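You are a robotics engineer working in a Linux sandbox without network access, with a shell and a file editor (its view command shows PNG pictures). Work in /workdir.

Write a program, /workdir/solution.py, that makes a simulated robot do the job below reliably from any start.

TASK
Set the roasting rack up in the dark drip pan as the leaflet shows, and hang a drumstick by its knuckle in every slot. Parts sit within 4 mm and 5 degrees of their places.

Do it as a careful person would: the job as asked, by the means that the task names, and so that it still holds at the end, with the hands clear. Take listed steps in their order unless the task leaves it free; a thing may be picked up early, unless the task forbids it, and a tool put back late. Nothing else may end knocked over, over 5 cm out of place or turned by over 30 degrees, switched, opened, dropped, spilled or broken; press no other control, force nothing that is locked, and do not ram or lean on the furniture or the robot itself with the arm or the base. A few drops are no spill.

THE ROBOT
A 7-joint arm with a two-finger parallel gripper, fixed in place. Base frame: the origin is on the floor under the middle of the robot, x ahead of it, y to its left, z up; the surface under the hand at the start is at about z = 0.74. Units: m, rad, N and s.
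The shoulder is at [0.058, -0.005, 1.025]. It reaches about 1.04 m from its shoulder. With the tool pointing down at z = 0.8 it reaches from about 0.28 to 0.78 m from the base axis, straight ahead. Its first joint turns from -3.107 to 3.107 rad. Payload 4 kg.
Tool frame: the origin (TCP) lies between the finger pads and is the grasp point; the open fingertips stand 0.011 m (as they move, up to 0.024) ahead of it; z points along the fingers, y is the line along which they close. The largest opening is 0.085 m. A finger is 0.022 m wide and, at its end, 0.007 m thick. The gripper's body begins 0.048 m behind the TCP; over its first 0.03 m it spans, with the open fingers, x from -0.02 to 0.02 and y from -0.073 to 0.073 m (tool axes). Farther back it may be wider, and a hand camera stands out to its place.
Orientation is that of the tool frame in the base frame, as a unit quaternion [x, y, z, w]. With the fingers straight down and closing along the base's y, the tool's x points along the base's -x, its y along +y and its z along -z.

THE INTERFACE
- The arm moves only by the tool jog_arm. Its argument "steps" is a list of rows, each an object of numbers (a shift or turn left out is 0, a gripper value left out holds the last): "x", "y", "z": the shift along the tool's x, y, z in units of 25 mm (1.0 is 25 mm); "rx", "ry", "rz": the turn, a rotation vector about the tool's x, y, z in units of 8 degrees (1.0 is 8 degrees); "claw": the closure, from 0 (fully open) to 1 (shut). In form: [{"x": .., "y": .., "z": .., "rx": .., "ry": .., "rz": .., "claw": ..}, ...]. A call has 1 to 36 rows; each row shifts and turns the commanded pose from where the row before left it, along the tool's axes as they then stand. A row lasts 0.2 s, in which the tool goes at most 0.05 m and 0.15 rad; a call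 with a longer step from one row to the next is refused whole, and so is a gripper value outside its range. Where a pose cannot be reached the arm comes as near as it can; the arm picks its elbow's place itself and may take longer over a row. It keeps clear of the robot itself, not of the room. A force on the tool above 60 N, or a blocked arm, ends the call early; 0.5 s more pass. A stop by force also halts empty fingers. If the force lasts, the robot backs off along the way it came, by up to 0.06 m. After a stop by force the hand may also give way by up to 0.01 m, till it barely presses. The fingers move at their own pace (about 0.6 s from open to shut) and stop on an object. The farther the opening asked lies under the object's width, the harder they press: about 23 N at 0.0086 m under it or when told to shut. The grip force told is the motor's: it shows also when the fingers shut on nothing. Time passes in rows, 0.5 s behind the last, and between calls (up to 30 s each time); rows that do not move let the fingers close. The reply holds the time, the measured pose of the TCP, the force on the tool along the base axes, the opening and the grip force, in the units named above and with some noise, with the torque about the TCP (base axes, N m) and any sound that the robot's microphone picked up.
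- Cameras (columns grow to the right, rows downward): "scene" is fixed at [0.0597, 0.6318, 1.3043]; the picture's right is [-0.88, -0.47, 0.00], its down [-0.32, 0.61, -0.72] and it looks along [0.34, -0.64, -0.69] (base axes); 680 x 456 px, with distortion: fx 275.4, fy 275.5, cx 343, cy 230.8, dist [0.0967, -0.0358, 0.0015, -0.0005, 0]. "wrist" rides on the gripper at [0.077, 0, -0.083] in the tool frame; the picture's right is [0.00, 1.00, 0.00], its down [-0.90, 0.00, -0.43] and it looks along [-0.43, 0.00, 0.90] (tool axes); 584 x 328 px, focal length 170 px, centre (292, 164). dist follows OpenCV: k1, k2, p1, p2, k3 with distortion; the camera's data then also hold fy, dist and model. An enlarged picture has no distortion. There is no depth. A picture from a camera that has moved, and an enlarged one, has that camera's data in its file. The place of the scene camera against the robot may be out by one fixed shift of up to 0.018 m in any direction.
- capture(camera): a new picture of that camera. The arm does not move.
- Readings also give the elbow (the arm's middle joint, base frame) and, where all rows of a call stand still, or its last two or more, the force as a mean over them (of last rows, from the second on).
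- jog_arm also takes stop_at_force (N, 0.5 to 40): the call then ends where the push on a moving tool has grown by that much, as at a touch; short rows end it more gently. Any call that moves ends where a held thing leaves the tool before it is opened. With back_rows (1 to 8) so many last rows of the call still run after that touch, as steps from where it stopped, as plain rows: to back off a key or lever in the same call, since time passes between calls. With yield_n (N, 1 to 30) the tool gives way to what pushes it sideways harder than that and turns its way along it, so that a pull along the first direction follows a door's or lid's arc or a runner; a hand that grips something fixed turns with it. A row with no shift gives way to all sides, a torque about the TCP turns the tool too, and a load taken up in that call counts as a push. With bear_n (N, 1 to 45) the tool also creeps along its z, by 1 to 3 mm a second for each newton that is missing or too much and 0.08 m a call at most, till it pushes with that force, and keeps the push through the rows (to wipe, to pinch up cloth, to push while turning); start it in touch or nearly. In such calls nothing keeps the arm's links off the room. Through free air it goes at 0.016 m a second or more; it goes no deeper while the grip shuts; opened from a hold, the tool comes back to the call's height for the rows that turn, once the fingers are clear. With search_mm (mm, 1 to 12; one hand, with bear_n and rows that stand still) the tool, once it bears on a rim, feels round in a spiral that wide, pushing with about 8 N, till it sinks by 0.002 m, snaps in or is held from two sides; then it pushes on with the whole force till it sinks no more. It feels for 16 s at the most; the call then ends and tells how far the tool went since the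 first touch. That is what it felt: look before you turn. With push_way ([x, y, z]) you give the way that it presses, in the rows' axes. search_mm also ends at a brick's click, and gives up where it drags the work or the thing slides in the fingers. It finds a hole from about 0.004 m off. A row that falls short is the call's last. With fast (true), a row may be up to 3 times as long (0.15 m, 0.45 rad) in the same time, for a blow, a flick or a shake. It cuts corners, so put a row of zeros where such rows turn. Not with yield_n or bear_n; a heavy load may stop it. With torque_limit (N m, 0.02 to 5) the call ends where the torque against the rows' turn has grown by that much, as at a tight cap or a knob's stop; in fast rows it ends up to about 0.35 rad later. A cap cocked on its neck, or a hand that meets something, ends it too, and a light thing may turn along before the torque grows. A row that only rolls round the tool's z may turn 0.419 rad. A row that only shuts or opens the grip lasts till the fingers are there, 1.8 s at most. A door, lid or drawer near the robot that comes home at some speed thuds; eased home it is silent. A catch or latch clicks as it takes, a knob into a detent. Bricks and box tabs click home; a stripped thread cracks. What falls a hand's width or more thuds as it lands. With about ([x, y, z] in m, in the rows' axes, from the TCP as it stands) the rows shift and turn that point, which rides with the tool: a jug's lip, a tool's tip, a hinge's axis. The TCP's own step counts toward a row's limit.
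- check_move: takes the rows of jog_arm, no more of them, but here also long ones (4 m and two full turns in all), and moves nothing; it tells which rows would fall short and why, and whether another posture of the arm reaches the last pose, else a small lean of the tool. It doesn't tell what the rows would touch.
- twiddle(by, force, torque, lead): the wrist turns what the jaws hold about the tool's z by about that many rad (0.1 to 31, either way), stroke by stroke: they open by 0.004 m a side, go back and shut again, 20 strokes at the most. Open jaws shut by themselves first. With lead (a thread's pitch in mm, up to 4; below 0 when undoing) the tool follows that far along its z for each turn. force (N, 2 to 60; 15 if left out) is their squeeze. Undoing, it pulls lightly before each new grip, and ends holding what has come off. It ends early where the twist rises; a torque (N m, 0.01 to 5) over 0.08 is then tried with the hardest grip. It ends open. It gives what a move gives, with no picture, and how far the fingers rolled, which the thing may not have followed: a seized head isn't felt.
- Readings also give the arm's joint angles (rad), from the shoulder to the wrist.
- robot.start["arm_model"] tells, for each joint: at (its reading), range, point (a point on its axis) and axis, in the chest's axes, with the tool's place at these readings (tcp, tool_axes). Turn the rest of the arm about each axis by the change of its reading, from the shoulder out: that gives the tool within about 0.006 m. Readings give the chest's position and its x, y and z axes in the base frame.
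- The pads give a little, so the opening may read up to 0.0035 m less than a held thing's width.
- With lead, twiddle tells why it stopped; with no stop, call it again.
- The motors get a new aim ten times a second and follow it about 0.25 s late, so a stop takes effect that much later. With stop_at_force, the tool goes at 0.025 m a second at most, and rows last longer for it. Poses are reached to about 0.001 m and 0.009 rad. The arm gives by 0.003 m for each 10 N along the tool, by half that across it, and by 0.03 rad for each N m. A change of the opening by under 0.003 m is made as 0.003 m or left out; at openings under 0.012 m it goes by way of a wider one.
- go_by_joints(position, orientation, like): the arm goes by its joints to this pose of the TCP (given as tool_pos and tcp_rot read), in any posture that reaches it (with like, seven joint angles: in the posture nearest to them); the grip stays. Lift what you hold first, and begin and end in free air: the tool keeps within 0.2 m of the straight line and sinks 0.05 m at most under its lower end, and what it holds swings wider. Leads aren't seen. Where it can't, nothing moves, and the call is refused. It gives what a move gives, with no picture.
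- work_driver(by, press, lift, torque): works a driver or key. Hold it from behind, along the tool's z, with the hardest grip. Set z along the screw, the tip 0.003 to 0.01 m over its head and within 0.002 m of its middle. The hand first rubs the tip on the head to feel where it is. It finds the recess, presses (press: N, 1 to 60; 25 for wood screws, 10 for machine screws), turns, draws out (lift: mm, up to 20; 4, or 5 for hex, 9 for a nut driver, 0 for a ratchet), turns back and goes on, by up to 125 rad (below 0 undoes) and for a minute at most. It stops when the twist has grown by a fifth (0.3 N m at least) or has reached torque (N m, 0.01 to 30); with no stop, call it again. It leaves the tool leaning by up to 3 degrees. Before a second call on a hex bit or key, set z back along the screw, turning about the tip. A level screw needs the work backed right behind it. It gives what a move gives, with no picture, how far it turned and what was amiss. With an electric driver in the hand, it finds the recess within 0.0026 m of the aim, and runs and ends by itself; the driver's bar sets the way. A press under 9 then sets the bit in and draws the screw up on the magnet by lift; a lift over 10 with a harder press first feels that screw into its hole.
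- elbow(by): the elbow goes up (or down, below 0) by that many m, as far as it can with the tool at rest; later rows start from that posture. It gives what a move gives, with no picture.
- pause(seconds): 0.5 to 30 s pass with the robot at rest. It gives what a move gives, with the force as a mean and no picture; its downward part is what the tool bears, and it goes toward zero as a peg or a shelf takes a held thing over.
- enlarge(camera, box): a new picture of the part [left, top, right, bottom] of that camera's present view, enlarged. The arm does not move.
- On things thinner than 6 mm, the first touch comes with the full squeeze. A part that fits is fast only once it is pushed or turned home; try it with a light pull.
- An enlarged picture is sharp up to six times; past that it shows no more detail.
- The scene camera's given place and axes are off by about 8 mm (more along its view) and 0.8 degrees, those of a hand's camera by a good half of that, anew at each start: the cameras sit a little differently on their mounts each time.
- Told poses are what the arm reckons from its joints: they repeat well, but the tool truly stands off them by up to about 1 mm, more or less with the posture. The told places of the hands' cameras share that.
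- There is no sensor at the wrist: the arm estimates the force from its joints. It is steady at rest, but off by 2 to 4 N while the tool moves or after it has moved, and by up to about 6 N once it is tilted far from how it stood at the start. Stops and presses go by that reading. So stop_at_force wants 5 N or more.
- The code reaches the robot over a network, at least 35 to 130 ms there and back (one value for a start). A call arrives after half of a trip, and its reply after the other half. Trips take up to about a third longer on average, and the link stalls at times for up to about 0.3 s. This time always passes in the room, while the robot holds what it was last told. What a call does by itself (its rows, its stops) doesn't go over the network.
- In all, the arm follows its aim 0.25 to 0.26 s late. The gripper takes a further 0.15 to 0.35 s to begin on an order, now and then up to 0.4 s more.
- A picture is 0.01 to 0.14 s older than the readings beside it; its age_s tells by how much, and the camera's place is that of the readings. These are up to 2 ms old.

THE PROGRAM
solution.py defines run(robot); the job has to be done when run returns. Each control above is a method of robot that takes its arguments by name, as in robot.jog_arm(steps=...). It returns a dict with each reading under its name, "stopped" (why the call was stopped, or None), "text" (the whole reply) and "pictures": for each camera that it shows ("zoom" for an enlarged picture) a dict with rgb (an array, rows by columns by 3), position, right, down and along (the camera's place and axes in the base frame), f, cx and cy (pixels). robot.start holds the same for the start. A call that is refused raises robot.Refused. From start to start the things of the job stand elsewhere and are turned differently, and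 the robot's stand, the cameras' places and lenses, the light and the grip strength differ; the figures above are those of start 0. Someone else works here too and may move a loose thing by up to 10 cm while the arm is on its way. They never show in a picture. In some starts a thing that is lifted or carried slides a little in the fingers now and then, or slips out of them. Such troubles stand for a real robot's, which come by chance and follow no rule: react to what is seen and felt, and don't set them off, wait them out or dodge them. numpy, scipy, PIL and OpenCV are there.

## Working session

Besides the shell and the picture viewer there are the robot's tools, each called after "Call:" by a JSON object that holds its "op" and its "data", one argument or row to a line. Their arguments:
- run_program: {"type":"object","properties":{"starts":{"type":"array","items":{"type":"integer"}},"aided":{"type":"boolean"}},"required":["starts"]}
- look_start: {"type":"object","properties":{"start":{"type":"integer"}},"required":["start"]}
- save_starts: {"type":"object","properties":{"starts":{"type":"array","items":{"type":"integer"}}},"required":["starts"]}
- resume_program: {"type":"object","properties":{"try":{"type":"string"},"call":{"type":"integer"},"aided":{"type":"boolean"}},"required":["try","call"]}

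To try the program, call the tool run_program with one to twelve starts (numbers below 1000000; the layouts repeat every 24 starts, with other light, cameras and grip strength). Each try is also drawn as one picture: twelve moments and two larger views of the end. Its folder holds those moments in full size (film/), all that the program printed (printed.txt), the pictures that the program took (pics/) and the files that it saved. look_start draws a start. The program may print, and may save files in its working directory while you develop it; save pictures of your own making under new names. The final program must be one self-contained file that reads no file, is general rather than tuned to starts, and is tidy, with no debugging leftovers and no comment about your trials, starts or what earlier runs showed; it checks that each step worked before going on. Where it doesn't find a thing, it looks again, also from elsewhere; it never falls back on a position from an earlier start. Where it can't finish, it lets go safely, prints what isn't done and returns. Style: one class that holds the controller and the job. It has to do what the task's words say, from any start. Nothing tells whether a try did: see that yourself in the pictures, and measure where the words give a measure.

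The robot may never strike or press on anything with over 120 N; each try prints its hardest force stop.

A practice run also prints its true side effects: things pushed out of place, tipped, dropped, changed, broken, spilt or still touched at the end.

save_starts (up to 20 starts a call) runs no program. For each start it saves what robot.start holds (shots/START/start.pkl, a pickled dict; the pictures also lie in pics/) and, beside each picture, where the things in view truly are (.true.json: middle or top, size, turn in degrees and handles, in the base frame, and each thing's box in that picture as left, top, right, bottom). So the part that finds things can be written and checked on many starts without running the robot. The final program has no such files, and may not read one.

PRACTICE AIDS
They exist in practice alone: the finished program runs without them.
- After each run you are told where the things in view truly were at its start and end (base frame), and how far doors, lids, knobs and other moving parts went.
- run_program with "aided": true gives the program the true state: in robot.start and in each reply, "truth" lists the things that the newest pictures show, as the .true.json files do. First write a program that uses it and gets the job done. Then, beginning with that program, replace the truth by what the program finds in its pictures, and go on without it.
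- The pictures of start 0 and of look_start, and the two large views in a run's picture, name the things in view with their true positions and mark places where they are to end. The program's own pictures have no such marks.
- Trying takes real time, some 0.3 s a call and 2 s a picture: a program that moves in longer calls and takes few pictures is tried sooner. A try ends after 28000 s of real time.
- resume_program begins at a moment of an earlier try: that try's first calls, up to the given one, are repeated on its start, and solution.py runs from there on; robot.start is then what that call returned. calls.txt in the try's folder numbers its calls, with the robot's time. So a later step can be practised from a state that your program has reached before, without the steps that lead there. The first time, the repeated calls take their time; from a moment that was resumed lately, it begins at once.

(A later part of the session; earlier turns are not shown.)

```bash
cd /workdir && cat dev/job.py
```

```text
# ---------------------------------------------------------------- the job

def by_faces(x, lean):
    """A frame held by the faces of its bar, from above."""
    grasp = shift(x, 0, 0.111) @ turn(Y, -lean) @ pose((0, 0, 0), -UP, -X)
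    return SimpleNamespace(grasp=grasp, opening=0.034, beyond=0.0, widths=(0.004, 0.01), merit=9)


def by_edges(lean, x, way):
    """A frame held by the edges of its bar with the very tips of the fingers, which go on beyond that if there is room."""
    depth = (0.002 - 0.011 * abs(np.sin(np.radians(lean)))) / np.cos(np.radians(lean)) - finger_tip(0.034)
    grasp = shift(x, 0, 0.1095) @ turn(UP, lean) @ pose((0, depth, 0), Y, way * X)
    return SimpleNamespace(grasp=grasp, opening=0.034, beyond=0.012, widths=(0.021, 0.028), merit=4)


def by_leg(z, lean, roll, x, way):
    """A frame held by a leg, which serves only to bring it into the open."""
    grasp = shift(x, 0, z) @ turn(UP, roll) @ turn(X, lean) @ pose((0, 0.001 - finger_tip(0.017), 0), Y, way * UP)
    return SimpleNamespace(grasp=grasp, opening=0.017, beyond=0.008, widths=(0.003, 0.009), merit=0)


FRAME_HOLDS = [by_faces(*how) for how in ((0.001, 32), (0, 40), (-0.01, 44), (-0.02, 46))]
FRAME_HOLDS += [by_edges(*how) for how in itertools.product((0, 15, -15, 30, -30, 42, -42), (0, 0.011, -0.011), (1, -1))]
FRAME_HOLDS += [by_leg(*how) for how in itertools.product((0.075, 0.055, 0.035), (0, 20, -20), (0, 25, -25), (0.042, -0.042), (1, -1))]
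FRAME_LAID = shift(0, 0.07, 0.005) @ turn(UP, 180) @ turn(X, -90)
PLATE_GRASP = shift(0, 0, 0.028) @ turn(X, 14) @ pose((0, 0, 0), -UP, Y)
BELLY = SimpleNamespace(at=shift(), grasp=pose((0, 0.011, 0), -Y, UP), opening=0.058, shut=0.0365, widths=(0.0385, 0.048))
SHANK = SimpleNamespace(at=shift(0, 0, 0.053), grasp=pose((0, 0.017, 0), -Y, UP), opening=0.036, shut=0.0115, widths=(0.0125, 0.024))
PLATE_SEAT, HAND_BACK = shift(0, 0, 0.129), shift(0, 0, -0.075)
KNUCKLE_X, KNUCKLE_Z = 0.036, 0.0065
WIDE_OPEN, EDGEWISE = 0.0855, 0.015
FIRM_GRIP = 22  # newtons: holds a drumstick and doesn't crush it


class RackBuilder:
    """Moves the arm, looks and does the job. A step that doesn't work raises RuntimeError and is tried anew."""

    def __init__(self, robot):
        self.robot, self.arm = robot, make_arm(robot.start)
        self.held = self.way_out = None
        self.read(robot.start)
        self.parted_at = self.tool
        self.lens = make_view(robot.start["pictures"]["wrist"])
        self.camera, self.mount = inv(self.tool) @ self.lens.told, np.eye(4)
        self.board = self.pan = self.stand = self.plate = None
        self.spare_frames, self.frames, self.lying, self.hung = [], {}, [], {}
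        self.built, self.upset, self.patience = False, False, 30

    def build(self):
        left = self.work()
        self.let_go()
        print(f"Not done: {', '.join(left)}." if left else "Done: the rack stands and eight drumsticks hang in it.")

    def work(self):
        """Does the leaflet's steps. Gives a list of what isn't done."""
        parts = [("finding the pan", self.survey), ("the far frame", self.set_frame, 1), ("the near frame", self.set_frame, -1),
                 ("the plate", self.set_plate)]
        for name, *step in parts:
            if not self.attempt(name, *step):
                return [f"{name} and all that follows it"]
        self.built = True
        for _ in range(2):
            done = {"setting the left knuckles right": self.fill(-1), "setting the right knuckles right": self.fill(1),
                    "centring the plate": self.attempt("the plate", self.centre_plate),
                    "the last look": self.attempt("the last look", self.inspect)}
            if len(self.hung) == 8 and all(done.values()):
                break
        return [name for name in done if not done[name]] + [f"{8 - len(self.hung)} of the drumsticks"] * (len(self.hung) < 8)

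    def attempt(self, name, step, *args, tries=5):
        """Tells whether a step worked within some tries. All steps share one stock of patience."""
        for _ in range(min(tries, self.patience)):
            try:
                if self.upset:
                    self.recover()
                step(*args)
                return True
            except (RuntimeError, self.robot.Refused) as trouble:
                print(f"Trouble with {name}: {trouble}")
                self.patience, self.upset = self.patience - 1, True
        return False

    def recover(self):
        """Brings the hand into free air, lays down what can be taken anew, and looks what the rack has come to."""
        self.back_out()
        if self.held and self.held.body is not FRAME_BODY:
            self.put_down()
        if self.built:
            self.inspect()
        elif self.stand is not None and len(self.frames) < 2:
            self.find_rack()
        self.upset = False

    def let_go(self):
        """Leaves the hand empty and clear. What can't be brought back is lowered where it is."""
        with suppress(RuntimeError, self.robot.Refused):
            self.back_out()
            if self.held:
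                self.put_down()
        with suppress(RuntimeError, self.robot.Refused):
            if self.held:
                self.lower(moved(self.tool, (BOARD - self.tool[2, 3]) * UP))

    # ------------------------------------------------------------ moving

    def read(self, reply):
        self.tool = shift(*reply["tool_pos"])
        self.tool[:3, :3] = Rotation.from_quat(reply["tcp_rot"]).as_matrix()
        self.joints, self.width, self.squeeze = np.array(reply["joint angles"]), reply["gripper_width"], reply["gripper_force"]
        stopped = reply.get("stopped")
        if self.held and (self.width < self.held.least_width or "left the tool" in (stopped or "")):
            self.held, self.parted_at = None, self.tool
            raise RuntimeError("it slipped out of the fingers")
        return stopped

    def jog(self, *way, step=0.03, **limits):
        """Goes straight through these poses. Tells why it stopped short, if it did."""
        rows = []
        for A, B in zip((self.tool, *way), way):
            distance, angle = gap(A, B)
            count = int(max(distance / step, angle / 6.5)) + 1
            poses = [between(A, B, k / count) for k in range(count + 1)]
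            rows += [untwist(inv(P) @ Q) / np.repeat([0.025, np.radians(8)], 3) for P, Q in zip(poses, poses[1:])]
        for first in range(0, len(rows), 36):
            steps = [dict(zip(("x", "y", "z", "rx", "ry", "rz"), row.tolist())) for row in rows[first:first + 36]]
            stopped = self.read(self.robot.jog_arm(steps=steps, **limits))
            if stopped:
                return stopped
        return None

    def go(self, *way, **options):
        stopped = self.jog(*way, **options)
        distance, angle = gap(self.tool, way[-1])
        if distance > 0.006 or angle > 3:
            raise RuntimeError(stopped or "the arm fell short")

    def back_out(self):
        way_out, self.way_out = self.way_out, None
        if way_out is not None:
            self.jog(way_out, step=0.015)

    def grip(self, width):
        self.read(self.robot.jog_arm(steps=[{"claw": float(np.clip(1 - width / WIDE_OPEN, 0, 1))}]))

    def take(self, thing, body, opening, widths):
        """Shuts the fingers to an opening on the thing at this pose, whose body is a set of points."""
        self.grip(opening)
        if not widths[0] < self.width < widths[1]:
            self.grip(widths[1] + 0.012)
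            raise RuntimeError("the fingers didn't close on it")
        self.held = SimpleNamespace(grasp=inv(thing) @ self.tool, body=body, least_width=widths[0], home=thing)

    def release(self, opening):
        self.held, self.parted_at = None, self.tool
        self.grip(opening)

    def put_down(self, height=0.06):
        """Sets the held thing down: a drumstick at a free place, a part where it came from."""
        down = self.free_place() if self.held.body is SKIN else self.held.home @ self.held.grasp
        self.travel(moved(down, height * UP), down)
        self.lower(down)

    def lower(self, down):
        """Goes down till the held thing touches, lets it go and comes back."""
        self.way_out = self.tool
        self.jog(down, step=0.01, stop_at_force=6)
        self.release(self.width + 0.014)
        self.back_out()

    def ground(self):
        """The level things that a drumstick may lie on."""
        if self.board is None:
            return [(shift(0, 0, BOARD), (0.15, -1, -0.1), (1.5, 1, 0))]
        boxes = [(self.board, *box) for box in TOP_BOXES] + [(self.pan, *box) for box in PAN_BOXES]
        return boxes + [(self.stand, *STAND_BOX)] * (self.stand is not None)

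    def seated(self):
        return [self.pan @ seat for seat in self.frames.values()]

    def hanging(self):
        return [self.plate @ knuckle @ inv(KNUCKLE_AT) for knuckle in self.hung.values()]

    def room(self, without=None):
        """What stands in the hand's way, as far as it is known."""
        boxes = self.ground()
        if self.board is not None:
            boxes.append((self.board @ LEAFLET[0], *LEAFLET[1:]))
        for frame in self.spare_frames + self.seated():
            boxes += [(frame, *box) for box in FRAME_BOXES if frame is not without]
        if self.plate is not None and self.plate is not without:
            boxes += [(self.plate, *box) for box in PLATE_BOXES]
        return SimpleNamespace(boxes=boxes, sticks=[T for T in self.lying if T is not without] + self.hanging())

    def travel(self, goal, *then):
        """Goes to a pose by the lowest way that is free, and in a posture that also suits the poses that follow it."""
        room, points = self.room(), hand_points(self.width)[::3]
        if self.held:
            points = np.vstack([points, carry(inv(self.held.grasp), self.held.body)])
        self.get_clear(room, points)
        last, margin = posture(self.arm, [goal, *then], self.joints)
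        routes = []
        for level, straight in itertools.product((0.0, 0.87, 0.9, 0.94, 0.98, 1.03, 1.09, 1.15), (bool(self.held), not self.held)):
            route = plan_route(self.arm, self.joints, last, level, straight)
            routes.append((freedom(self.arm, room, points, route), route))
            if routes[-1][0] > 0.7:
                break
        worth, route = max(routes, key=lambda route: route[0])
        if worth < 0.3 or margin < 0.03:
            self.get_clear(room, points, clearance(room, carry(self.tool, points)) + 0.005)
            raise RuntimeError("there is no free way")
        for joints in route[1:]:
            self.swing(joints)
        if gap(self.tool, goal)[0] > 0.006:
            self.go(goal)

    def get_clear(self, room, points, enough=0.005):
        """Draws the hand back, by short straight steps, from what it is too close to for a swing of the arm."""
        def freeness(way):
            return sum(clearance(room, carry(self.tool @ shift(*part * way), points)) for part in (0.3, 0.6, 1)) - 0.1 * way[2]

        ways = [0.02 * unit(way) for way in itertools.product((0, 1, -1), (0, 1, -1), (0, -1)) if any(way)]
        for _ in range(8):
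            if clearance(room, carry(self.tool, points)) >= min(enough, 0.03):
                return
            best = max(range(len(ways)), key=lambda k: freeness(ways[k]))
            goal = self.tool @ shift(*ways[best])
            self.jog(goal, step=0.01, stop_at_force=8)
            if gap(self.tool, goal)[0] > 0.01:
                del ways[best]
        raise RuntimeError("the hand is hemmed in")

    def swing(self, joints, halvings=3):
        """Goes evenly by the joints, in pieces so short that the robot has no cause to choose another way."""
        half = (self.joints + joints) / 2
        middle, goal = tool_at(self.arm, half), tool_at(self.arm, joints)
        if gap(middle, between(self.tool, goal, 0.5))[0] < 0.1 and middle[2, 3] > min(self.tool[2, 3], goal[2, 3]) - 0.03 or not halvings:
            try:
                stopped = self.read(self.robot.go_by_joints(position=goal[:3, 3].tolist(), like=joints.tolist(),
                                                            orientation=Rotation.from_matrix(goal[:3, :3]).as_quat().tolist()))
            except self.robot.Refused:
                if not halvings:
                    self.go(goal)
                    return
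            else:
                if stopped:
                    raise RuntimeError(stopped)
                return
        self.swing(half, halvings - 1)
        self.swing(joints, halvings - 1)

    # ------------------------------------------------------------ looking

    def look(self, points=None):
        """A view by the hand's camera, enlarged to these points if some are given."""
        self.lens.pose, box = self.tool @ self.camera @ self.mount, np.zeros((2, 2))
        if points is not None:
            pixels = project(self.lens, points)[0]
            box = np.clip([pixels.min(0) - 12, pixels.max(0) + 12], 0, self.lens.free.shape[::-1])
        if (box[1] - box[0]).min() > 20:
            reply, name = self.robot.enlarge(camera="wrist", box=box.ravel().tolist()), "zoom"
        else:
            reply, name = self.robot.capture(camera="wrist"), "wrist"
        hand = [carry(self.tool, [(x, *point) for x in span for point in outline]) for outline, span in hand_parts(self.width)[:12]]
        return make_view(reply["pictures"][name], self.mount, hand)

    def face(self, target, distance, yaw=0, lean=0):
        """Brings the camera over a target, turned and leaning about as asked. Tells whether there is such a place."""
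        for more_yaw, more_lean in itertools.product((0, 15, -15, 30, -30), (0, 10, -10, 20, -20)):
            eye = target @ turn(UP, yaw + more_yaw) @ turn(X, lean + more_lean) @ shift(0, 0, distance) @ turn(X, 165)
            tool = eye @ inv(self.camera)
            if posture(self.arm, [tool])[1] > 0.12 and clearance(self.room(), carry(tool, hand_points(self.width))) > 0.03:
                self.travel(tool)
                return True
        return False

    def views(self, target, distance, points=None, yaw=0):
        """Views of a target, each from another place."""
        for more_yaw, lean, farther in ((0, 0, 0), (45, 15, 0.03), (-45, 15, 0.03), (0, -15, 0.08)):
            if self.face(target, distance + farther, yaw + more_yaw, lean):
                yield self.look(points)

    def search_pan(self, view, region, half):
        """The pan, with its y away from the robot, or None."""
        outward = np.degrees(np.arctan2(region[1, 3], region[0, 3]))
        guesses = search(view, RIM, shift(0, 0, BOARD), region, half, np.arange(outward - 180, outward, 3), count=3)
        pan, score = best_fit([view], RIM, guesses, (8, 8, 0, 0, 0, 2), WIDE_REACHES)
        return pan if score > 0.4 and colour_at(view, carry(pan, SOCKETS * (0.8, 0.6, 0))).max() < 130 else None

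    def survey(self):
        """Finds the pan, and by it how the hand's camera sits on its mount."""
< truncated lines 292-604 >
...re < 0.5:
            raise RuntimeError("the plate doesn't show in the fingers")
        self.held.grasp = inv(plate) @ self.tool

    def check_plate(self):
        """Looks at the plate from both sides, and gives its shift and turn from its place on the pan."""
        views = []
        for yaw in (-70, 70):
            self.face(self.pan @ shift(0, 0, 0.06), 0.32, yaw, 30)
            hidden = [carry(self.plate, corners(*PLATE_BOXES[0]))] + [carry(T, SKIN) for T in self.room().sticks]
            views.append(self.look(carry(self.pan, corners((-0.085, -0.1425, 0), (0.085, 0.1425, 0.13)))))
        plate, score = best_fit(views, PLATE, around(self.plate), (3, 3, 3, 2, 2, 2), REACHES[1:4])
        for view in views:
            hide(view, hidden)
        pan, pan_score = best_fit(views, RIM, around(self.pan), (5, 5, 0, 0, 0, 2), REACHES[1:])
        if pan_score < 0.5:
            raise RuntimeError("the pan isn't where it was")
        self.pan = pan
        off = untwist(inv(self.pan @ PLATE_SEAT) @ (plate if plate[:3, 1] @ self.pan[:3, 1] > 0 else plate @ turn(UP, 180)))
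        if score < 0.5 or abs(off[2]) > 0.004 or np.degrees(np.abs(off[3:]).max()) > 2:
            raise RuntimeError("the plate doesn't sit on the frames")
        self.plate = self.pan @ PLATE_SEAT @ twist(off * (1, 1, 0, 0, 0, 1))
        return off

    def centre_plate(self):
        """Shifts the plate to the middle of its play, with its weight taken off the frames, which would rock along."""
        handle, lift = shift(0, 0, 0.008) @ turn(UP, 90), 0.004 + 0.0004 * len(self.hung)
        for leeway in (0.0014, 0.0017, 0.002, 0.003):
            off = self.check_plate()
            if np.linalg.norm(off[:2]) < leeway:
                return
            way = [self.plate @ shift(*-part * off[:2], z) @ handle for part, z in ((0, 0), (0, lift), (1, lift), (1, 0))]
            self.nudge(way, 0.022, 0.008)
        raise RuntimeError("the plate doesn't stay in the middle")

    def nudge(self, way, opening, pinch):
        """Pinches from above, across the y of the first of some poses, what stands there, and takes it through the others."""
        grasps = [shift(0, 0, finger_tip(pinch)) @ pose((0, 0, 0), -UP, ahead * X) for ahead in (1, -1)]
        ways = [[moved(way[0] @ grasp, 0.04 * UP)] + [T @ grasp for T in way] for grasp in grasps]
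        over, first, *rest = max(ways, key=lambda poses: posture(self.arm, poses)[1])
        self.grip(opening)
        self.travel(over, first, *rest)
        self.way_out = self.tool
        self.go(between(over, first, 0.5))
        self.go(first, step=0.01, stop_at_force=6)
        self.grip(pinch)
        aside = shift((inv(first) @ self.tool)[0, 3])
        self.jog(*(T @ aside for T in rest), step=0.002)
        self.grip(opening)
        self.way_out = moved(self.tool, 0.04 * UP)
        self.back_out()

    # ------------------------------------------------------------ the drumsticks

    def fill(self, side):
        """Hangs a drumstick in each slot of a side. Tells whether those that hang are set right."""
        for _ in range(3):
            for y in SLOTS:
                self.attempt("a drumstick", self.hang, side, y)
            right = [self.attempt("a knuckle", self.set_knuckle, side, y, tries=2) for y in SLOTS if (side, y) in self.hung]
            if all((side, y) in self.hung for y in SLOTS):
                break
        return all(right)

    def hang(self, side, y):
        if (side, y) in self.hung:
            return
        self.pick_stick(side)
        plan, grasp = self.aim_at_slot(side, y), self.held.grasp
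        self.go(moved(plan.down, 0.04 * plan.outward + 0.005 * UP))
        self.way_out = moved(plan.down, 0.06 * plan.outward + 0.005 * UP)
        self.go(moved(plan.down, 0.005 * UP), step=0.01, stop_at_force=7)
        self.measure_stick(self.look())
        slid = (self.tool @ inv(self.held.grasp) @ KNUCKLE_AT - self.tool @ inv(grasp) @ KNUCKLE_AT)[:3, 3]
        if np.linalg.norm(slid) > 0.008:
            raise RuntimeError("it slid in the fingers")
        self.go(moved(plan.down, (0.001 - slid[2]) * UP))
        self.release(0.051)
        self.hung[side, y], self.way_out = inv(self.plate) @ plan.down @ inv(grasp) @ KNUCKLE_AT, self.tool @ HAND_BACK
        self.back_out()
        self.set_knuckle(side, y)

    def aim_at_slot(self, side, y):
        """Brings the held drumstick before a slot, and plans the hanging by a look at both from there."""
        plan = self.plan_hang(side, y)
        for _ in range(3):
            self.travel(*plan.way)
            view, expected = self.look(), self.plate
            self.measure_stick(view)
            hide(view, [carry(self.tool @ inv(self.held.grasp), SKIN)])
            if not self.follow_plate(view) or gap(self.plate, expected)[0] > 0.015:
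                raise RuntimeError("the plate isn't where it was")
            plan = self.plan_hang(side, y)
            if gap(plan.down, self.tool)[1] < 14 and all(nearest_posture(self.arm, T, self.joints) is not None for T in plan.way):
                return plan
        raise RuntimeError("it doesn't stay still in the fingers")

    def pick_stick(self, side):
        """Takes a drumstick and lifts it. One that can't be taken as the hanging needs is only brought into the open."""
        plan = None
        for _ in range(4):
            views = (view for x in (0.22, -0.22, 0.4, -0.4, 0) for view in self.views(self.board @ shift(side * x), 0.34))
            while len(self.lying) + len(self.hung) < 8 and (view := next(views, None)):
                self.spot_sticks(view)
            expected = self.plan_pick(side, plan)
            self.grip(expected.hold.opening)
            self.travel(expected.over, expected.down)
            self.spot_sticks(self.look())
            plan = self.plan_pick(side, expected) if self.lying else None
            if plan and plan.hold is expected.hold and gap(plan.down, expected.down)[0] < 0.015 and gap(plan.down, expected.down)[1] < 15:
                break
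        else:
            raise RuntimeError("the drumsticks don't stay in place")
        self.lying, self.way_out = [T for T in self.lying if T is not plan.stick], plan.over
        self.go(between(plan.over, plan.down, 0.5))
        self.go(plan.down, step=0.02, stop_at_force=10)
        self.take(plan.stick, SKIN, plan.hold.shut, plan.hold.widths)
        lack = (self.width - plan.hold.shut) * (FIRM_GRIP / max(self.squeeze, 1) - 1)
        if lack > 0.0012:
            self.release(plan.hold.opening)
            self.take(plan.stick, SKIN, plan.hold.shut - min(lack, 0.003), plan.hold.widths)
        self.back_out()
        if not plan.handy:
            across = carry(inv(self.pan) @ self.tool @ inv(self.held.grasp), SKIN)[:, 0]
            way = np.sign(carry(inv(self.pan), self.tool[:3, 3])[0])
            self.go(moved(self.tool, way * max(0.11 - (way * across).min(), 0) * self.pan[:3, 0]), step=0.015)
            raise RuntimeError("it lay badly and has to be laid down anew")
        self.measure_stick(self.look())

    def plan_pick(self, side, earlier=None):
        """Which drumstick to take next, and how: if there is room, by its belly with the camera over its knuckle."""
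        def rank(choice):
            stick, handy = choice
            (x, y, _), knuckle = carry(inv(self.pan) @ stick, ((0, 0, 0), BONE * UP))
            in_the_way = abs(x) < 0.16 or abs(knuckle[0]) < 0.1
            return earlier is None or gap(stick, earlier.stick)[0] > 0.03, not in_the_way, not handy, x * side < 0, -y

        ways = {True: list(itertools.product([BELLY], (0, 10, -10), [0], (8, 4, 0) if side > 0 else (4, 0))),
                False: list(itertools.product((BELLY, SHANK), (0, 20, -20, 40, -40), (0, 180), (0, -15, 15, -30, 30, -45, 40)))}
        for stick, handy in sorted(itertools.product(self.lying, ways), key=rank):
            room = self.room(without=stick)
            for hold, roll, flip, pitch in ways[handy]:
                down = stick @ hold.at @ turn(UP, roll) @ turn(Y, flip) @ turn(X, pitch) @ hold.grasp
                over, hand = moved(down, 0.08 * (UP if handy else -down[:3, 2])), hand_points(hold.opening)
                way = [between(over, down, part) for part in (0, 0.35, 0.7, 1)]
                if (clearance(room, swept(hand, way)) > 0.001 and clearance(room, swept(hand[hand[:, 2] < -0.03], way)) > 0.008
                        and posture(self.arm, [over, down])[1] > 0.1):
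                    return SimpleNamespace(stick=stick, handy=handy, hold=hold, over=over, down=down)
        self.lying = []
        raise RuntimeError("no drumstick is in reach")

    def measure_stick(self, view):
        """Looks how the drumstick sits in the fingers."""
        stick = self.tool @ inv(self.held.grasp)
        slid = [stick @ shift(0, -abs(pitch) / 6000) @ turn(X, pitch) for pitch in range(-56, 57, 8)]
        stick, score = fit_stick(view, slid, (1, 1.5, 2, 6, 1.5, 2), (0.006, 0.004, 0.003, 0.002, 0.002))
        if score < 0.5:
            raise RuntimeError("the drumstick doesn't show in the fingers")
        self.held.grasp = inv(stick) @ self.tool

    def plan_hang(self, side, y):
        """How to set the held knuckle on a slot, with the drumstick as upright as leaves room for the fingers to open."""
        room, open_room, hand = self.room(), self.room(without=self.plate), hand_points(0.051)
        outward, plans = side * self.plate[:3, 0], []
        for tilt, roll, lean in itertools.product((10, 13, 16, 19, 22, 26), range(-20, 51, 10), (0, -3, 3)):
            slot = self.plate @ shift(side * (KNUCKLE_X + 0.002 - tilt / 4000), y, KNUCKLE_Z) @ turn(X, lean) @ turn(UP, -90 * side)
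            stick = slot @ turn(X, tilt) @ turn(UP, -side * roll) @ inv(KNUCKLE_AT)
            down = stick @ self.held.grasp
            way = [moved(down, 0.06 * outward + 0.015 * UP), down, down @ HAND_BACK]
            margin = posture(self.arm, way)[1]
            if margin > 0.08:
                points = swept(hand, [down, moved(down, 0.03 * outward)])
                free = min(clearance(SimpleNamespace(boxes=room.boxes, sticks=self.lying), points), clearance(room, points) + 0.002,
                           clearance(open_room, swept(SKIN, [stick, moved(stick, 0.015 * outward)])))
                if free > 0.0015:
                    ease = 1000 * min(free, 0.004) + 20 * min(margin, 0.22) - 0.3 * tilt - 0.02 * abs(roll) - 0.15 * abs(lean)
                    ease -= 0.08 * min(gap(down, self.tool)[1], 30)
                    plans.append(SimpleNamespace(ease=ease, way=way, down=down, outward=outward))
        if not plans:
            raise RuntimeError("it can't be hung as it is held")
        return max(plans, key=lambda plan: plan.ease)

    def free_place(self):
        """The tool's pose that lays the held drumstick on the board, clear of the rest and best with its knuckle to the pan."""
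        room, hand, plans = self.room(), hand_points(self.width + 0.014), []
        others = SimpleNamespace(boxes=room.boxes[len(TOP_BOXES):], sticks=room.sticks)
        for side, x, y, yaw in itertools.product((-1, 1), (0.215, 0.3), np.arange(-0.11, 0.111, 0.01), (0, 60, -60, 180)):
            stick = self.board @ shift(side * x, y) @ turn(UP, yaw - 90 * side) @ LYING
            free = min(clearance(others, carry(stick, SKIN)), 0.02)
            plans.append((free - 0.02 * gap(stick, self.held.home)[0] - 0.004 * bool(yaw), stick @ self.held.grasp))
        for _, down in sorted(plans, key=lambda plan: -plan[0]):
            way = [moved(down, 0.06 * UP), down]
            if posture(self.arm, way)[1] > 0.08 and clearance(others, swept(hand, way)) > 0.001:
                return down
        return self.held.home @ self.held.grasp

    def see_knuckle(self, side, y):
        """The pose, in the plate's axes, of what looks most like a knuckle on a slot, and how much it does."""
        slot, spread = self.plate @ shift(side * KNUCKLE_X, y, KNUCKLE_Z), (2, 2, 0, 0, 0, 20)
        view = self.look(carry(slot, corners((-0.025, -0.02, 0), (0.025, 0.02, 0.008))))
        guesses = [slot @ shift(side * x) @ turn(UP, yaw) for x in np.arange(-0.008, 0.017, 0.004) for yaw in (0, 45, 90, 135)]
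        knuckle, score = best_fit([view], KNUCKLE, guesses, spread, (0.004, 0.003, 0.002, 0.0015))
        guesses = [knuckle @ turn(UP, yaw) for yaw in (0, -6, 6)]
        return inv(self.plate) @ best_fit([view], KNUCKLE, guesses, spread, (0.001, 0.0007, 0.0005))[0], score

    def find_knuckle(self, side, y):
        """Looks at a slot from near by and notes its knuckle. Tells whether there is one; it takes two views to deny it."""
        looks = 0
        for view in self.views(self.plate @ shift(side * KNUCKLE_X, y, 0.002), 0.2):
            if self.follow_plate(view):
                (knuckle, score), looks = self.see_knuckle(side, y), looks + 1
                if score > 0.6:
                    self.hung[side, y] = knuckle
                    return True
                if looks == 2:
                    break
        if not looks:
            raise RuntimeError("the plate isn't in sight")
        self.hung.pop((side, y), None)
        return False

    def inspect(self):
        """Looks from above which slots have a knuckle, and from near by where that isn't plainly as expected."""
        if not any(self.follow_plate(view) for view in self.views(self.plate, 0.26, yaw=80)):
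            raise RuntimeError("the plate isn't in sight")
        scores = {slot: self.see_knuckle(*slot)[1] for slot in itertools.product((-1, 1), SLOTS)}
        for slot, score in scores.items():
            if score < 0.6 if slot in self.hung else score > 0.4:
                self.find_knuckle(*slot)

    def set_knuckle(self, side, y):
        """Shifts and turns a knuckle by its flat sides till it lies along its slot, where the leaflet has it."""
        place = shift(side * KNUCKLE_X, y, 0.002)
        for leeway in (1, 1, 1, 1.5, 2):
            if not self.find_knuckle(side, y):
                raise RuntimeError("no knuckle shows on the slot")
            knuckle = self.hung[side, y]
            yaw = (np.degrees(np.arctan2(knuckle[1, 0], knuckle[0, 0])) + 90 + 45 * side) % 180 - 90 - 45 * side
            if abs(knuckle[0, 3] - place[0, 3]) < 0.0014 * leeway and abs(yaw) < 1 + leeway:
                return
            tips = shift(knuckle[0, 3], y, 0.002) @ turn(UP, yaw)
            fingers = carry(tips, corners((-0.011, -0.027, 0.006), (0.011, 0.027, 0.02)))
            if abs(y) > 0.05 or (side * fingers[:, 0]).min() > 0.007:
                self.nudge([self.plate @ tips, self.plate @ place], 0.028, 0.017)
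            else:
                self.nudge([self.plate @ shift(*tips[:3, 3]), self.plate @ place @ shift(side * 0.003)], 0.037, 0.023)
        raise RuntimeError("it doesn't stay in its place")


def run(robot):
    RackBuilder(robot).build()
```

```bash
cd /workdir && sed -n 286,610p dev/job.py
```

```text
        guesses = search(view, RIM, shift(0, 0, BOARD), region, half, np.arange(outward - 180, outward, 3), count=3)
        pan, score = best_fit([view], RIM, guesses, (8, 8, 0, 0, 0, 2), WIDE_REACHES)
        return pan if score > 0.4 and colour_at(view, carry(pan, SOCKETS * (0.8, 0.6, 0))).max() < 130 else None

    def survey(self):
        """Finds the pan, and by it how the hand's camera sits on its mount."""
        ahead = shift(0.5, 0.15, BOARD)
        scene = make_view(self.robot.capture(camera="scene")["pictures"]["scene"])
        rough = self.search_pan(scene, ahead, (0.3, 0.4))
        for view in self.views(ahead @ turn(UP, -70) if rough is None else rough, 0.42):
            pan = self.search_pan(view, ahead, (0.3, 0.4))
            if pan is not None and fit_pan([self.look(carry(pan, 1.2 * corners(*PAN_BOX)))], pan, loose=1.0)[2] >= 3:
                break
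        else:
            raise RuntimeError("the pan isn't in sight")
        self.board = self.pan = pan
        views, sides = [], []
        for x, distance, yaw in ((0.2, 0.36, 0), (0, 0.24, 80), (0, 0.42, 0), (0, 0.24, -80), (-0.24, 0.36, 0)):
            self.face(pan @ shift(x), distance, yaw)
            views.append(self.look(carry(pan, corners(*PAN_BOX))))
            if x:
                sides.append(self.look())
        mount = self.mount
        for _ in range(2):
            pan, change, count = fit_pan(views, pan, loose=1.0)
            mount = mount @ change
            for view in views + sides:
                view.pose = view.told @ mount
        if count < 14:
            raise RuntimeError("the views of the pan disagree")
        self.board, self.pan, self.mount = pan, pan, mount
        for view in sides:
            self.spot_sticks(view)

    def spot_pan(self, view):
        """Follows the pan, which may have moved. Tells whether the view shows it."""
        pan, score = fit([view], RIM, self.pan, (8, 8, 0, 0, 0, 2), WIDE_REACHES)
        if score < 0.65:
            pan = self.search_pan(view, self.pan, (0.15, 0.15))
        if pan is None:
            return False
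        self.pan = fit_pan([view], pan if pan[:3, 1] @ self.pan[:3, 1] > 0 else pan @ turn(UP, 180))[0]
        return score >= 0.65

    def find_rack(self):
        """Looks where the pan is and which frames stand in it. Those that were set there have to."""
        standing = {}
        for view in self.views(self.pan, 0.33, carry(self.pan, corners((-0.07, -0.14, 0), (0.07, 0.14, 0.13))), yaw=80):
            if self.spot_pan(view):
                fits = {end: self.fit_frame(view, self.pan @ shift(0, end * 0.122, 0.004)) for end in (1, -1)}
                standing.update({end: inv(self.pan) @ frame for end, (frame, score) in fits.items() if score > 0.55})
                self.frames.update(standing)
                if len(standing) == len(self.frames):
                    return
        self.frames = standing
        raise RuntimeError("the pan or a frame in it isn't in sight")

    @staticmethod
    def fit_frame(view, feet):
        return best_fit([view], FRAME, [feet @ turn(X, lean) for lean in (-2, 0, 2)], (0.7, 0.7, 0, 1.5, 0, 0.3), REACHES[2:])

    def spot_stand(self, view):
        """Follows the stand and the frames in it. Tells whether the view shows it."""
        stand, score = (None, 0) if self.stand is None else fit([view], STAND, self.stand, (5, 5, 0, 0, 0, 3))
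        if score < 0.6:
            guesses = search(view, STAND, self.board @ shift(0, 0, 0.03), self.board, (0.5, 0.2), np.arange(-45, 45, 3), count=2)
            stand, score = best_fit([view], STAND, guesses, (5, 5, 0, 0, 0, 3))
        if score >= 0.6:
            places = [stand @ shift(0, y, -0.025) for y in (0.04, -0.04)]
            self.stand, self.spare_frames = stand, [frame for frame in places if self.fit_frame(view, frame)[1] > 0.55]
        return score >= 0.6

    def find_fallen_frame(self):
        """Looks for a frame that has fallen, first where it left the hand, then closely at it. Gives its pose, or None."""
        standing = [carry(T, FRAME_BODY) for T in self.spare_frames + self.seated()]
        lying = [self.board @ shift(0, 0, z) @ turn(X, pitch) @ shift(0, 0, -0.08)
                 for z, pitch in ((0.008, 90), (0.02, 110), (0.02, 70), (0.04, 90))]
        places = [pose(np.r_[self.parted_at[:2, 3], BOARD], UP, self.board[:3, 0]), self.board @ shift(0.3), self.board @ shift(-0.1)]
        for view in (view for place in places for view in self.views(place, 0.33, yaw=40)):
            hide(view, standing)
            guesses = [T for F in lying for T in search(view, BARE_FRAME, F, self.board, (0.6, 0.3), np.arange(0, 360, 5))]
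            guesses = [T for F in guesses for T in tilted(F, FRAME_MIDDLE, (0, -12, 12), (0, -20, 20))]
            frame, score = best_fit([view], BARE_FRAME, guesses, (5, 8, 5, 8, 5, 8), (0.01, *REACHES[:4]))
            self.spot_sticks(view)
            if score > 0.68:
                middle = pose(carry(frame, FRAME_MIDDLE), UP, self.board[:3, 0])
                views = list(self.views(middle, 0.22, carry(middle, corners((-0.08, -0.08, 0), (0.08, 0.08, 0)))))
                for tilt, reaches in ((12, WIDE_REACHES), (4, REACHES), (0, REACHES)):
                    guesses = tilted(frame, FRAME_MIDDLE, {0, -tilt, tilt}, {0, -tilt, tilt})
                    frame, score = best_fit(views, BARE_FRAME, guesses, (10, 15, 10, 10, 10, 10), reaches)
                if score > 0.4:
                    return frame
        return None

    def spot_plate(self, view):
        """Finds the plate where it lies: on the board, or else on other things. Tells whether the view shows it."""
        spread = (8, 8, 10, 6, 6, 4)
        plate, score = (None, 0) if self.plate is None else fit([view], PLATE, self.plate, spread, WIDE_REACHES)
        for heights, tilts in (((0.003,), (0, 7, -7)), ((0.025, 0.05, 0.085, 0.13), (0, 15, -15, 30, -30))):
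            if score < 0.7:
                flat = [self.board @ shift(0, 0, z) for z in heights]
                guesses = [T for F in flat for T in search(view, PLATE, F, self.board, (0.6, 0.25), np.arange(0, 180, 3), 2, 0.004)]
                guesses = [T for F in guesses for T in tilted(F, (0, 0, 0), tilts[:3], tilts)]
                plate, score = best_fit([view], PLATE, guesses, spread, WIDE_REACHES)
        plate, score = fit([view], PLATE, plate, spread)
        if score >= 0.62:
            self.plate = plate
        return score >= 0.62

    def spot_sticks(self, view):
        """Brings the list of lying drumsticks up to date where the view shows them."""
        def in_view(stick, share):
            return shows(view, carry(stick, SKIN)) > share and gap(stick, view.pose)[0] < 0.48

        found, axis, ground = [], np.outer(np.linspace(-0.03, 0.05, 9), UP), self.ground()
        hide(view, [carry(self.board @ LEAFLET[0], corners(*LEAFLET[1:]))] + [carry(T, SKIN) for T in self.hanging()])
        if self.built:
            hide(view, [carry(self.plate, corners(*box)) for box in PLATE_BOXES])
        for stick in self.lying + search(view, STICKS[0], self.board @ LYING, self.board, (0.5, 0.22), np.arange(0, 360, 6), 14, 0.004):
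            if is_flesh(view, carry(stick, axis)):
                guesses = [settled(stick, ground) @ turn(Y, yaw) for yaw in (0, 12, -12, 180)]
                stick = best_fit([view], BRIGHT_STICK, guesses, (12, 0, 8, 0, 12, 0), (0.02, 0.015, 0.01, 0.007))[0]
                stick, score = fit_stick(view, [settled(stick, ground), guesses[0]], (4, 0.5, 4, 1, 5, 0), (0.008, 0.005, 0.004))
                if score > 0.7 and in_view(stick, 0.65) and is_flesh(view, carry(stick, axis)):
                    found.append((score, stick))
        unseen = [T for T in self.lying if not in_view(T, 0.9) or all(is_flesh(view, carry(T, part)) for part in np.split(axis, 3))]
        self.lying = []
        for stick in [stick for _, stick in sorted(found, key=lambda item: -item[0])] + unseen:
            if clearance(SimpleNamespace(boxes=[], sticks=self.lying), carry(stick, axis)) > 0.002:
                self.lying.append(stick)

    def follow_plate(self, view):
        """Follows the plate on its frames, and with it the whole rack. Tells whether the view shows it."""
        hide(view, [carry(self.plate @ T, corners((-0.012, -0.012, -0.004), (0.012, 0.012, 0.004))) for T in self.hung.values()])
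        spread = (3, 3, 1, 0, 0, 1)
        plate, score = best_fit([view], PLATE, around(self.plate), spread, REACHES[2:])
        if score < 0.62:
            guesses = search(view, PLATE, self.plate, self.plate, (0.12, 0.12), np.arange(-45, 46, 3), 2, 0.004)
            elsewhere = best_fit([view], PLATE, around(*guesses), spread, REACHES[2:])
            if elsewhere[1] > score + 0.15:
                plate, score = elsewhere
        distance = gap(plate, self.plate)[0]
        if score < (0.45 if distance < 0.005 else 0.65):
            return False
        plate[2, 3] = self.plate[2, 3]
        if distance > 0.005:
            self.pan = plate @ inv(self.plate) @ self.pan
        self.plate = plate
        return True

    # ------------------------------------------------------------ the rack

    def set_frame(self, end):
        if end not in self.frames:
            if not self.held:
                self.pick_frame(end)
            self.seat_frame(end)
        self.find_rack()

    def pick_frame(self, end):
        """Takes a frame: one that has fallen first, else one from the stand."""
        views = self.views(self.board @ shift(0.22), 0.36)
        all_there = any(self.spot_stand(view) and len(self.spare_frames) + len(self.frames) >= 2 for view in views)
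        fallen = None if all_there else self.find_fallen_frame()
        self.spare_frames += [] if fallen is None else [fallen]
        frame, hold = self.plan_frame(end, self.spare_frames if fallen is None else [fallen])
        grasp, stand = frame @ hold.grasp, self.stand
        self.grip(hold.opening)
        self.travel(grasp @ shift(0, 0, -0.07), grasp, moved(grasp, 0.05 * UP))
        if fallen is None:
            still = self.spot_stand(self.look(carry(stand, corners((-0.06, -0.06, -0.03), (0.06, 0.06, 0.11)))))
            frame = self.stand @ inv(stand) @ frame
        else:
            still = fit([self.look()], BARE_FRAME, frame, (2, 2, 2, 2, 2, 2), REACHES[1:])[1] > 0.4
        if not still or gap(frame @ hold.grasp, grasp)[0] > 0.012:
            raise RuntimeError("the frame isn't where it was")
        grasp, self.way_out = frame @ hold.grasp, self.tool
        self.go(grasp @ shift(0, 0, -0.045))
        self.jog(grasp @ shift(0, 0, hold.beyond), step=0.015, stop_at_force=8)
        depth = (inv(grasp) @ self.tool)[2, 3]
        if depth < -0.006:
            raise RuntimeError("something is in the fingers' way")
        self.take(self.tool @ inv(hold.grasp @ shift(0, 0, depth)), FRAME_BODY, 0, hold.widths)
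        self.spare_frames = [T for T in self.spare_frames if gap(T, frame)[0] > 0.02]
        self.way_out = moved(self.tool, (0.045 if fallen is None else 0.1) * UP)
        self.back_out()
        if not hold.merit:
            self.held.home = self.pan @ FRAME_LAID
            self.put_down(0.13)
            raise RuntimeError("it lay badly and has been laid down anew")

    def plan_frame(self, end, frames):
        """Which of these frames to take and how, so that the hand has room and reach both there and in the pan."""
        plans = []
        for (rank, hold), frame, yaw in itertools.product(enumerate(FRAME_HOLDS), frames, (0, 180)):
            places = frame @ turn(UP, yaw), self.pan @ (shift(0, end * 0.122, 0.004) if hold.merit else FRAME_LAID)
            ways = [[moved(T, 0.05 * UP), T, T @ shift(0, 0, -0.03), T @ shift(0, 0, -0.07)] for T in (P @ hold.grasp for P in places)]
            margin = min(posture(self.arm, way)[1] for way in ways)
            if margin > 0.03:
                room, hand = self.room(without=frame), hand_points(hold.opening)
                tips, rest = (swept(points, ways[0] + ways[1]) for points in (hand, hand[hand[:, 2] < -0.03]))
                free = clearance(SimpleNamespace(boxes=[], sticks=room.sticks), tips)
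                if clearance(room, tips) > -0.004 and clearance(room, rest) > 0.004:
                    plans.append((1000 * min(free, 0.002) + 60 * min(margin, 0.12) + hold.merit - 0.01 * rank, places[0], hold))
        if not plans:
            raise RuntimeError("no frame is in reach")
        return max(plans, key=lambda plan: plan[0])[1:]

    def seat_frame(self, end):
        for x, y in ((0, 0), (0, 0), (0.003, 0), (-0.003, 0), (0, 0.004), (0, -0.004)):
            self.hold_over_pan(end)
            seat = self.pan @ shift(x, y + end * 0.122, 0.004)
            down = seat @ self.held.grasp
            self.jog(moved(down, 0.045 * UP), moved(down, 0.034 * UP))
            self.way_out = moved(down, 0.045 * UP)
            self.go(moved(down, 0.032 * UP))
            self.jog(moved(down, -0.005 * UP), step=0.005, stop_at_force=10)
            if self.tool[2, 3] < down[2, 3] + 0.008:
                self.release(self.width + 0.02)
                self.frames[end], self.way_out = inv(self.pan) @ seat, self.tool @ shift(0, 0, -0.07)
                self.back_out()
                return
            self.back_out()
        raise RuntimeError("the legs don't go into the sockets")

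    def hold_over_pan(self, end):
        """Brings the frame to where its feet show well. Looks at it, and whether the pan has stayed."""
        seat = shift(0, end * 0.122)
        over = shift(0, 0, 0.06) @ (seat if self.width > EDGEWISE else shift(-0.043, 0.02))
        for last in (False, True):
            self.travel(self.pan @ over @ self.held.grasp, self.pan @ seat @ self.held.grasp)
            self.measure_frame()
            view = self.look()
            hide(view, [carry(self.tool @ inv(self.held.grasp), corners(*box)) for box in FRAME_BOXES])
            seen, score = fit([view], RIM, self.pan, (3, 3, 0, 0, 0, 0.5))
            if last or score > 0.5 and gap(seen, self.pan)[0] < 0.003:
                return
            self.find_rack()

    def measure_frame(self):
        """Looks how the frame sits in the fingers."""
        frame = self.tool @ inv(self.held.grasp)
        if self.width > EDGEWISE:
            thing, box, spread = FRAME_FEET, ((-0.05, -0.015, -0.005), (0.05, 0.015, 0.03)), (3, 3, 0.3, 0.2, 0.2, 3)
            slid = [frame @ shift(0.003 * x, 0.003 * y) @ turn(UP, 4 * yaw)
                    for x in range(-2, 3) for y in range(-3, 4) for yaw in range(-2, 3)]
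        else:
            thing, box, spread = FRAME_END, ((-0.06, -0.01, -0.035), (-0.045, 0.01, 0.125)), (2, 0.5, 1, 0.2, 1, 0)
            slid = [frame @ shift(0, 0, 0.11 - drop) @ turn(Y, pitch) @ shift(0, 0, -0.11)
                    for drop in np.arange(0, 0.037, 0.002) for pitch in (0, -1.5, 1.5, -3, 3, -5, 5, -7, 7, -9, 9, -12, 12)]
        view = self.look(carry(frame, corners(*box)))
        view.free[2:-2, 2:-2] = 1
        frame, score = best_fit([view], thing, slid, spread, (0.003, 0.002, 0.001, 0.0007))
        if score > 0.45:
            self.held.grasp = inv(frame) @ self.tool

    def set_plate(self):
        if len(self.frames) < 2:
            raise RuntimeError("a frame is missing")
        self.grip(0.04)
        self.pick_plate()
        if not self.seat_plate():
            self.put_down()
            self.find_rack()
            raise RuntimeError("the plate doesn't go onto the pins")
        self.centre_plate()

    def pick_plate(self):
        if not any(self.spot_plate(view) for x in (-0.33, -0.1, 0.2) for view in self.views(self.board @ shift(x), 0.38)):
            raise RuntimeError("the plate isn't in sight")
        for _ in range(3):
            expected = self.plate
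            grasps = [expected @ turn(UP, yaw) @ PLATE_GRASP for yaw in (0, 180)]
            grasp = max(grasps, key=lambda T: min(posture(self.arm, [moved(T, 0.13 * UP), T])[1], 0.3) + 0.1 * T[:3, 0] @ self.pan[:3, 1])
            self.plate = expected = grasp @ inv(PLATE_GRASP)
            self.travel(moved(grasp, 0.13 * UP), grasp)
            if not self.spot_plate(self.look()):
                raise RuntimeError("the plate isn't where it was")
            distance, angle = gap(self.plate, expected)
            if distance < 0.015 and angle < 8:
                break
        else:
            raise RuntimeError("the plate doesn't stay in place")
        grasp, self.way_out = self.plate @ PLATE_GRASP, moved(self.plate @ PLATE_GRASP, 0.07 * UP)
        self.go(moved(grasp, 0.04 * self.plate[:3, 2]))
        self.go(grasp, stop_at_force=10)
        self.take(self.plate, PLATE.outline(UP)[0], 0, (0.009, 0.015))
        self.plate = None
        self.back_out()

    def seat_plate(self):
        """Lowers the held plate over the pins. Tells whether it came to lie on the frames."""
        pins = np.mean([carry(frame, (0, 0, 0.133))[1] for frame in self.frames.values()])
        for x, y in ((0, 0), (0, 0), (0, 0.003), (0, -0.003), (0.002, 0), (-0.002, 0)):
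            seats = [self.pan @ shift(x, y + pins) @ PLATE_SEAT @ turn(UP, yaw) for yaw in (0, 180)]
            seat = max(seats, key=lambda T: min(posture(self.arm, [T @ PLATE_GRASP])[1], 0.3) + 0.1 * T[:3, 1] @ self.pan[:3, 1])
            self.measure_plate()
            self.travel(moved(seat @ self.held.grasp, 0.05 * UP), seat @ self.held.grasp)
            self.measure_plate()
            down = seat @ self.held.grasp
            self.go(moved(down, 0.02 * UP))
            self.way_out = moved(down, 0.05 * UP)
            touched = self.jog(moved(down, 0.015 * UP), moved(down, -0.008 * UP), step=0.005, stop_at_force=10)
            self.measure_plate()
            plate = inv(seat) @ self.tool @ inv(self.held.grasp)
            if touched and carry(plate, corners(*PLATE_BOXES[0]))[:, 2].max() < 0.006:
                self.plate = seat
                self.release(0.03)
                self.back_out()
                return True
            self.back_out()
        return False

    def measure_plate(self):
        """Looks how the plate sits in the fingers."""
        plate = self.tool @ inv(self.held.grasp)
        slid = [plate @ shift(0, 0, 0.012 - drop) @ turn(X, pitch) @ shift(0, 0, -0.012) for drop in (0, 0.005) for pitch in (0, -4, 4, -9, 9)]
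        plate, score = best_fit([self.look()], PLATE, slid, (1, 3, 3, 3, 1, 1))
        if score < 0.5:
            raise RuntimeError("the plate doesn't show in the fingers")
        self.held.grasp = inv(plate) @ self.tool

    def check_plate(self):
        """Looks at the plate from both sides, and gives its shift and turn from its place on the pan."""
        views = []
```

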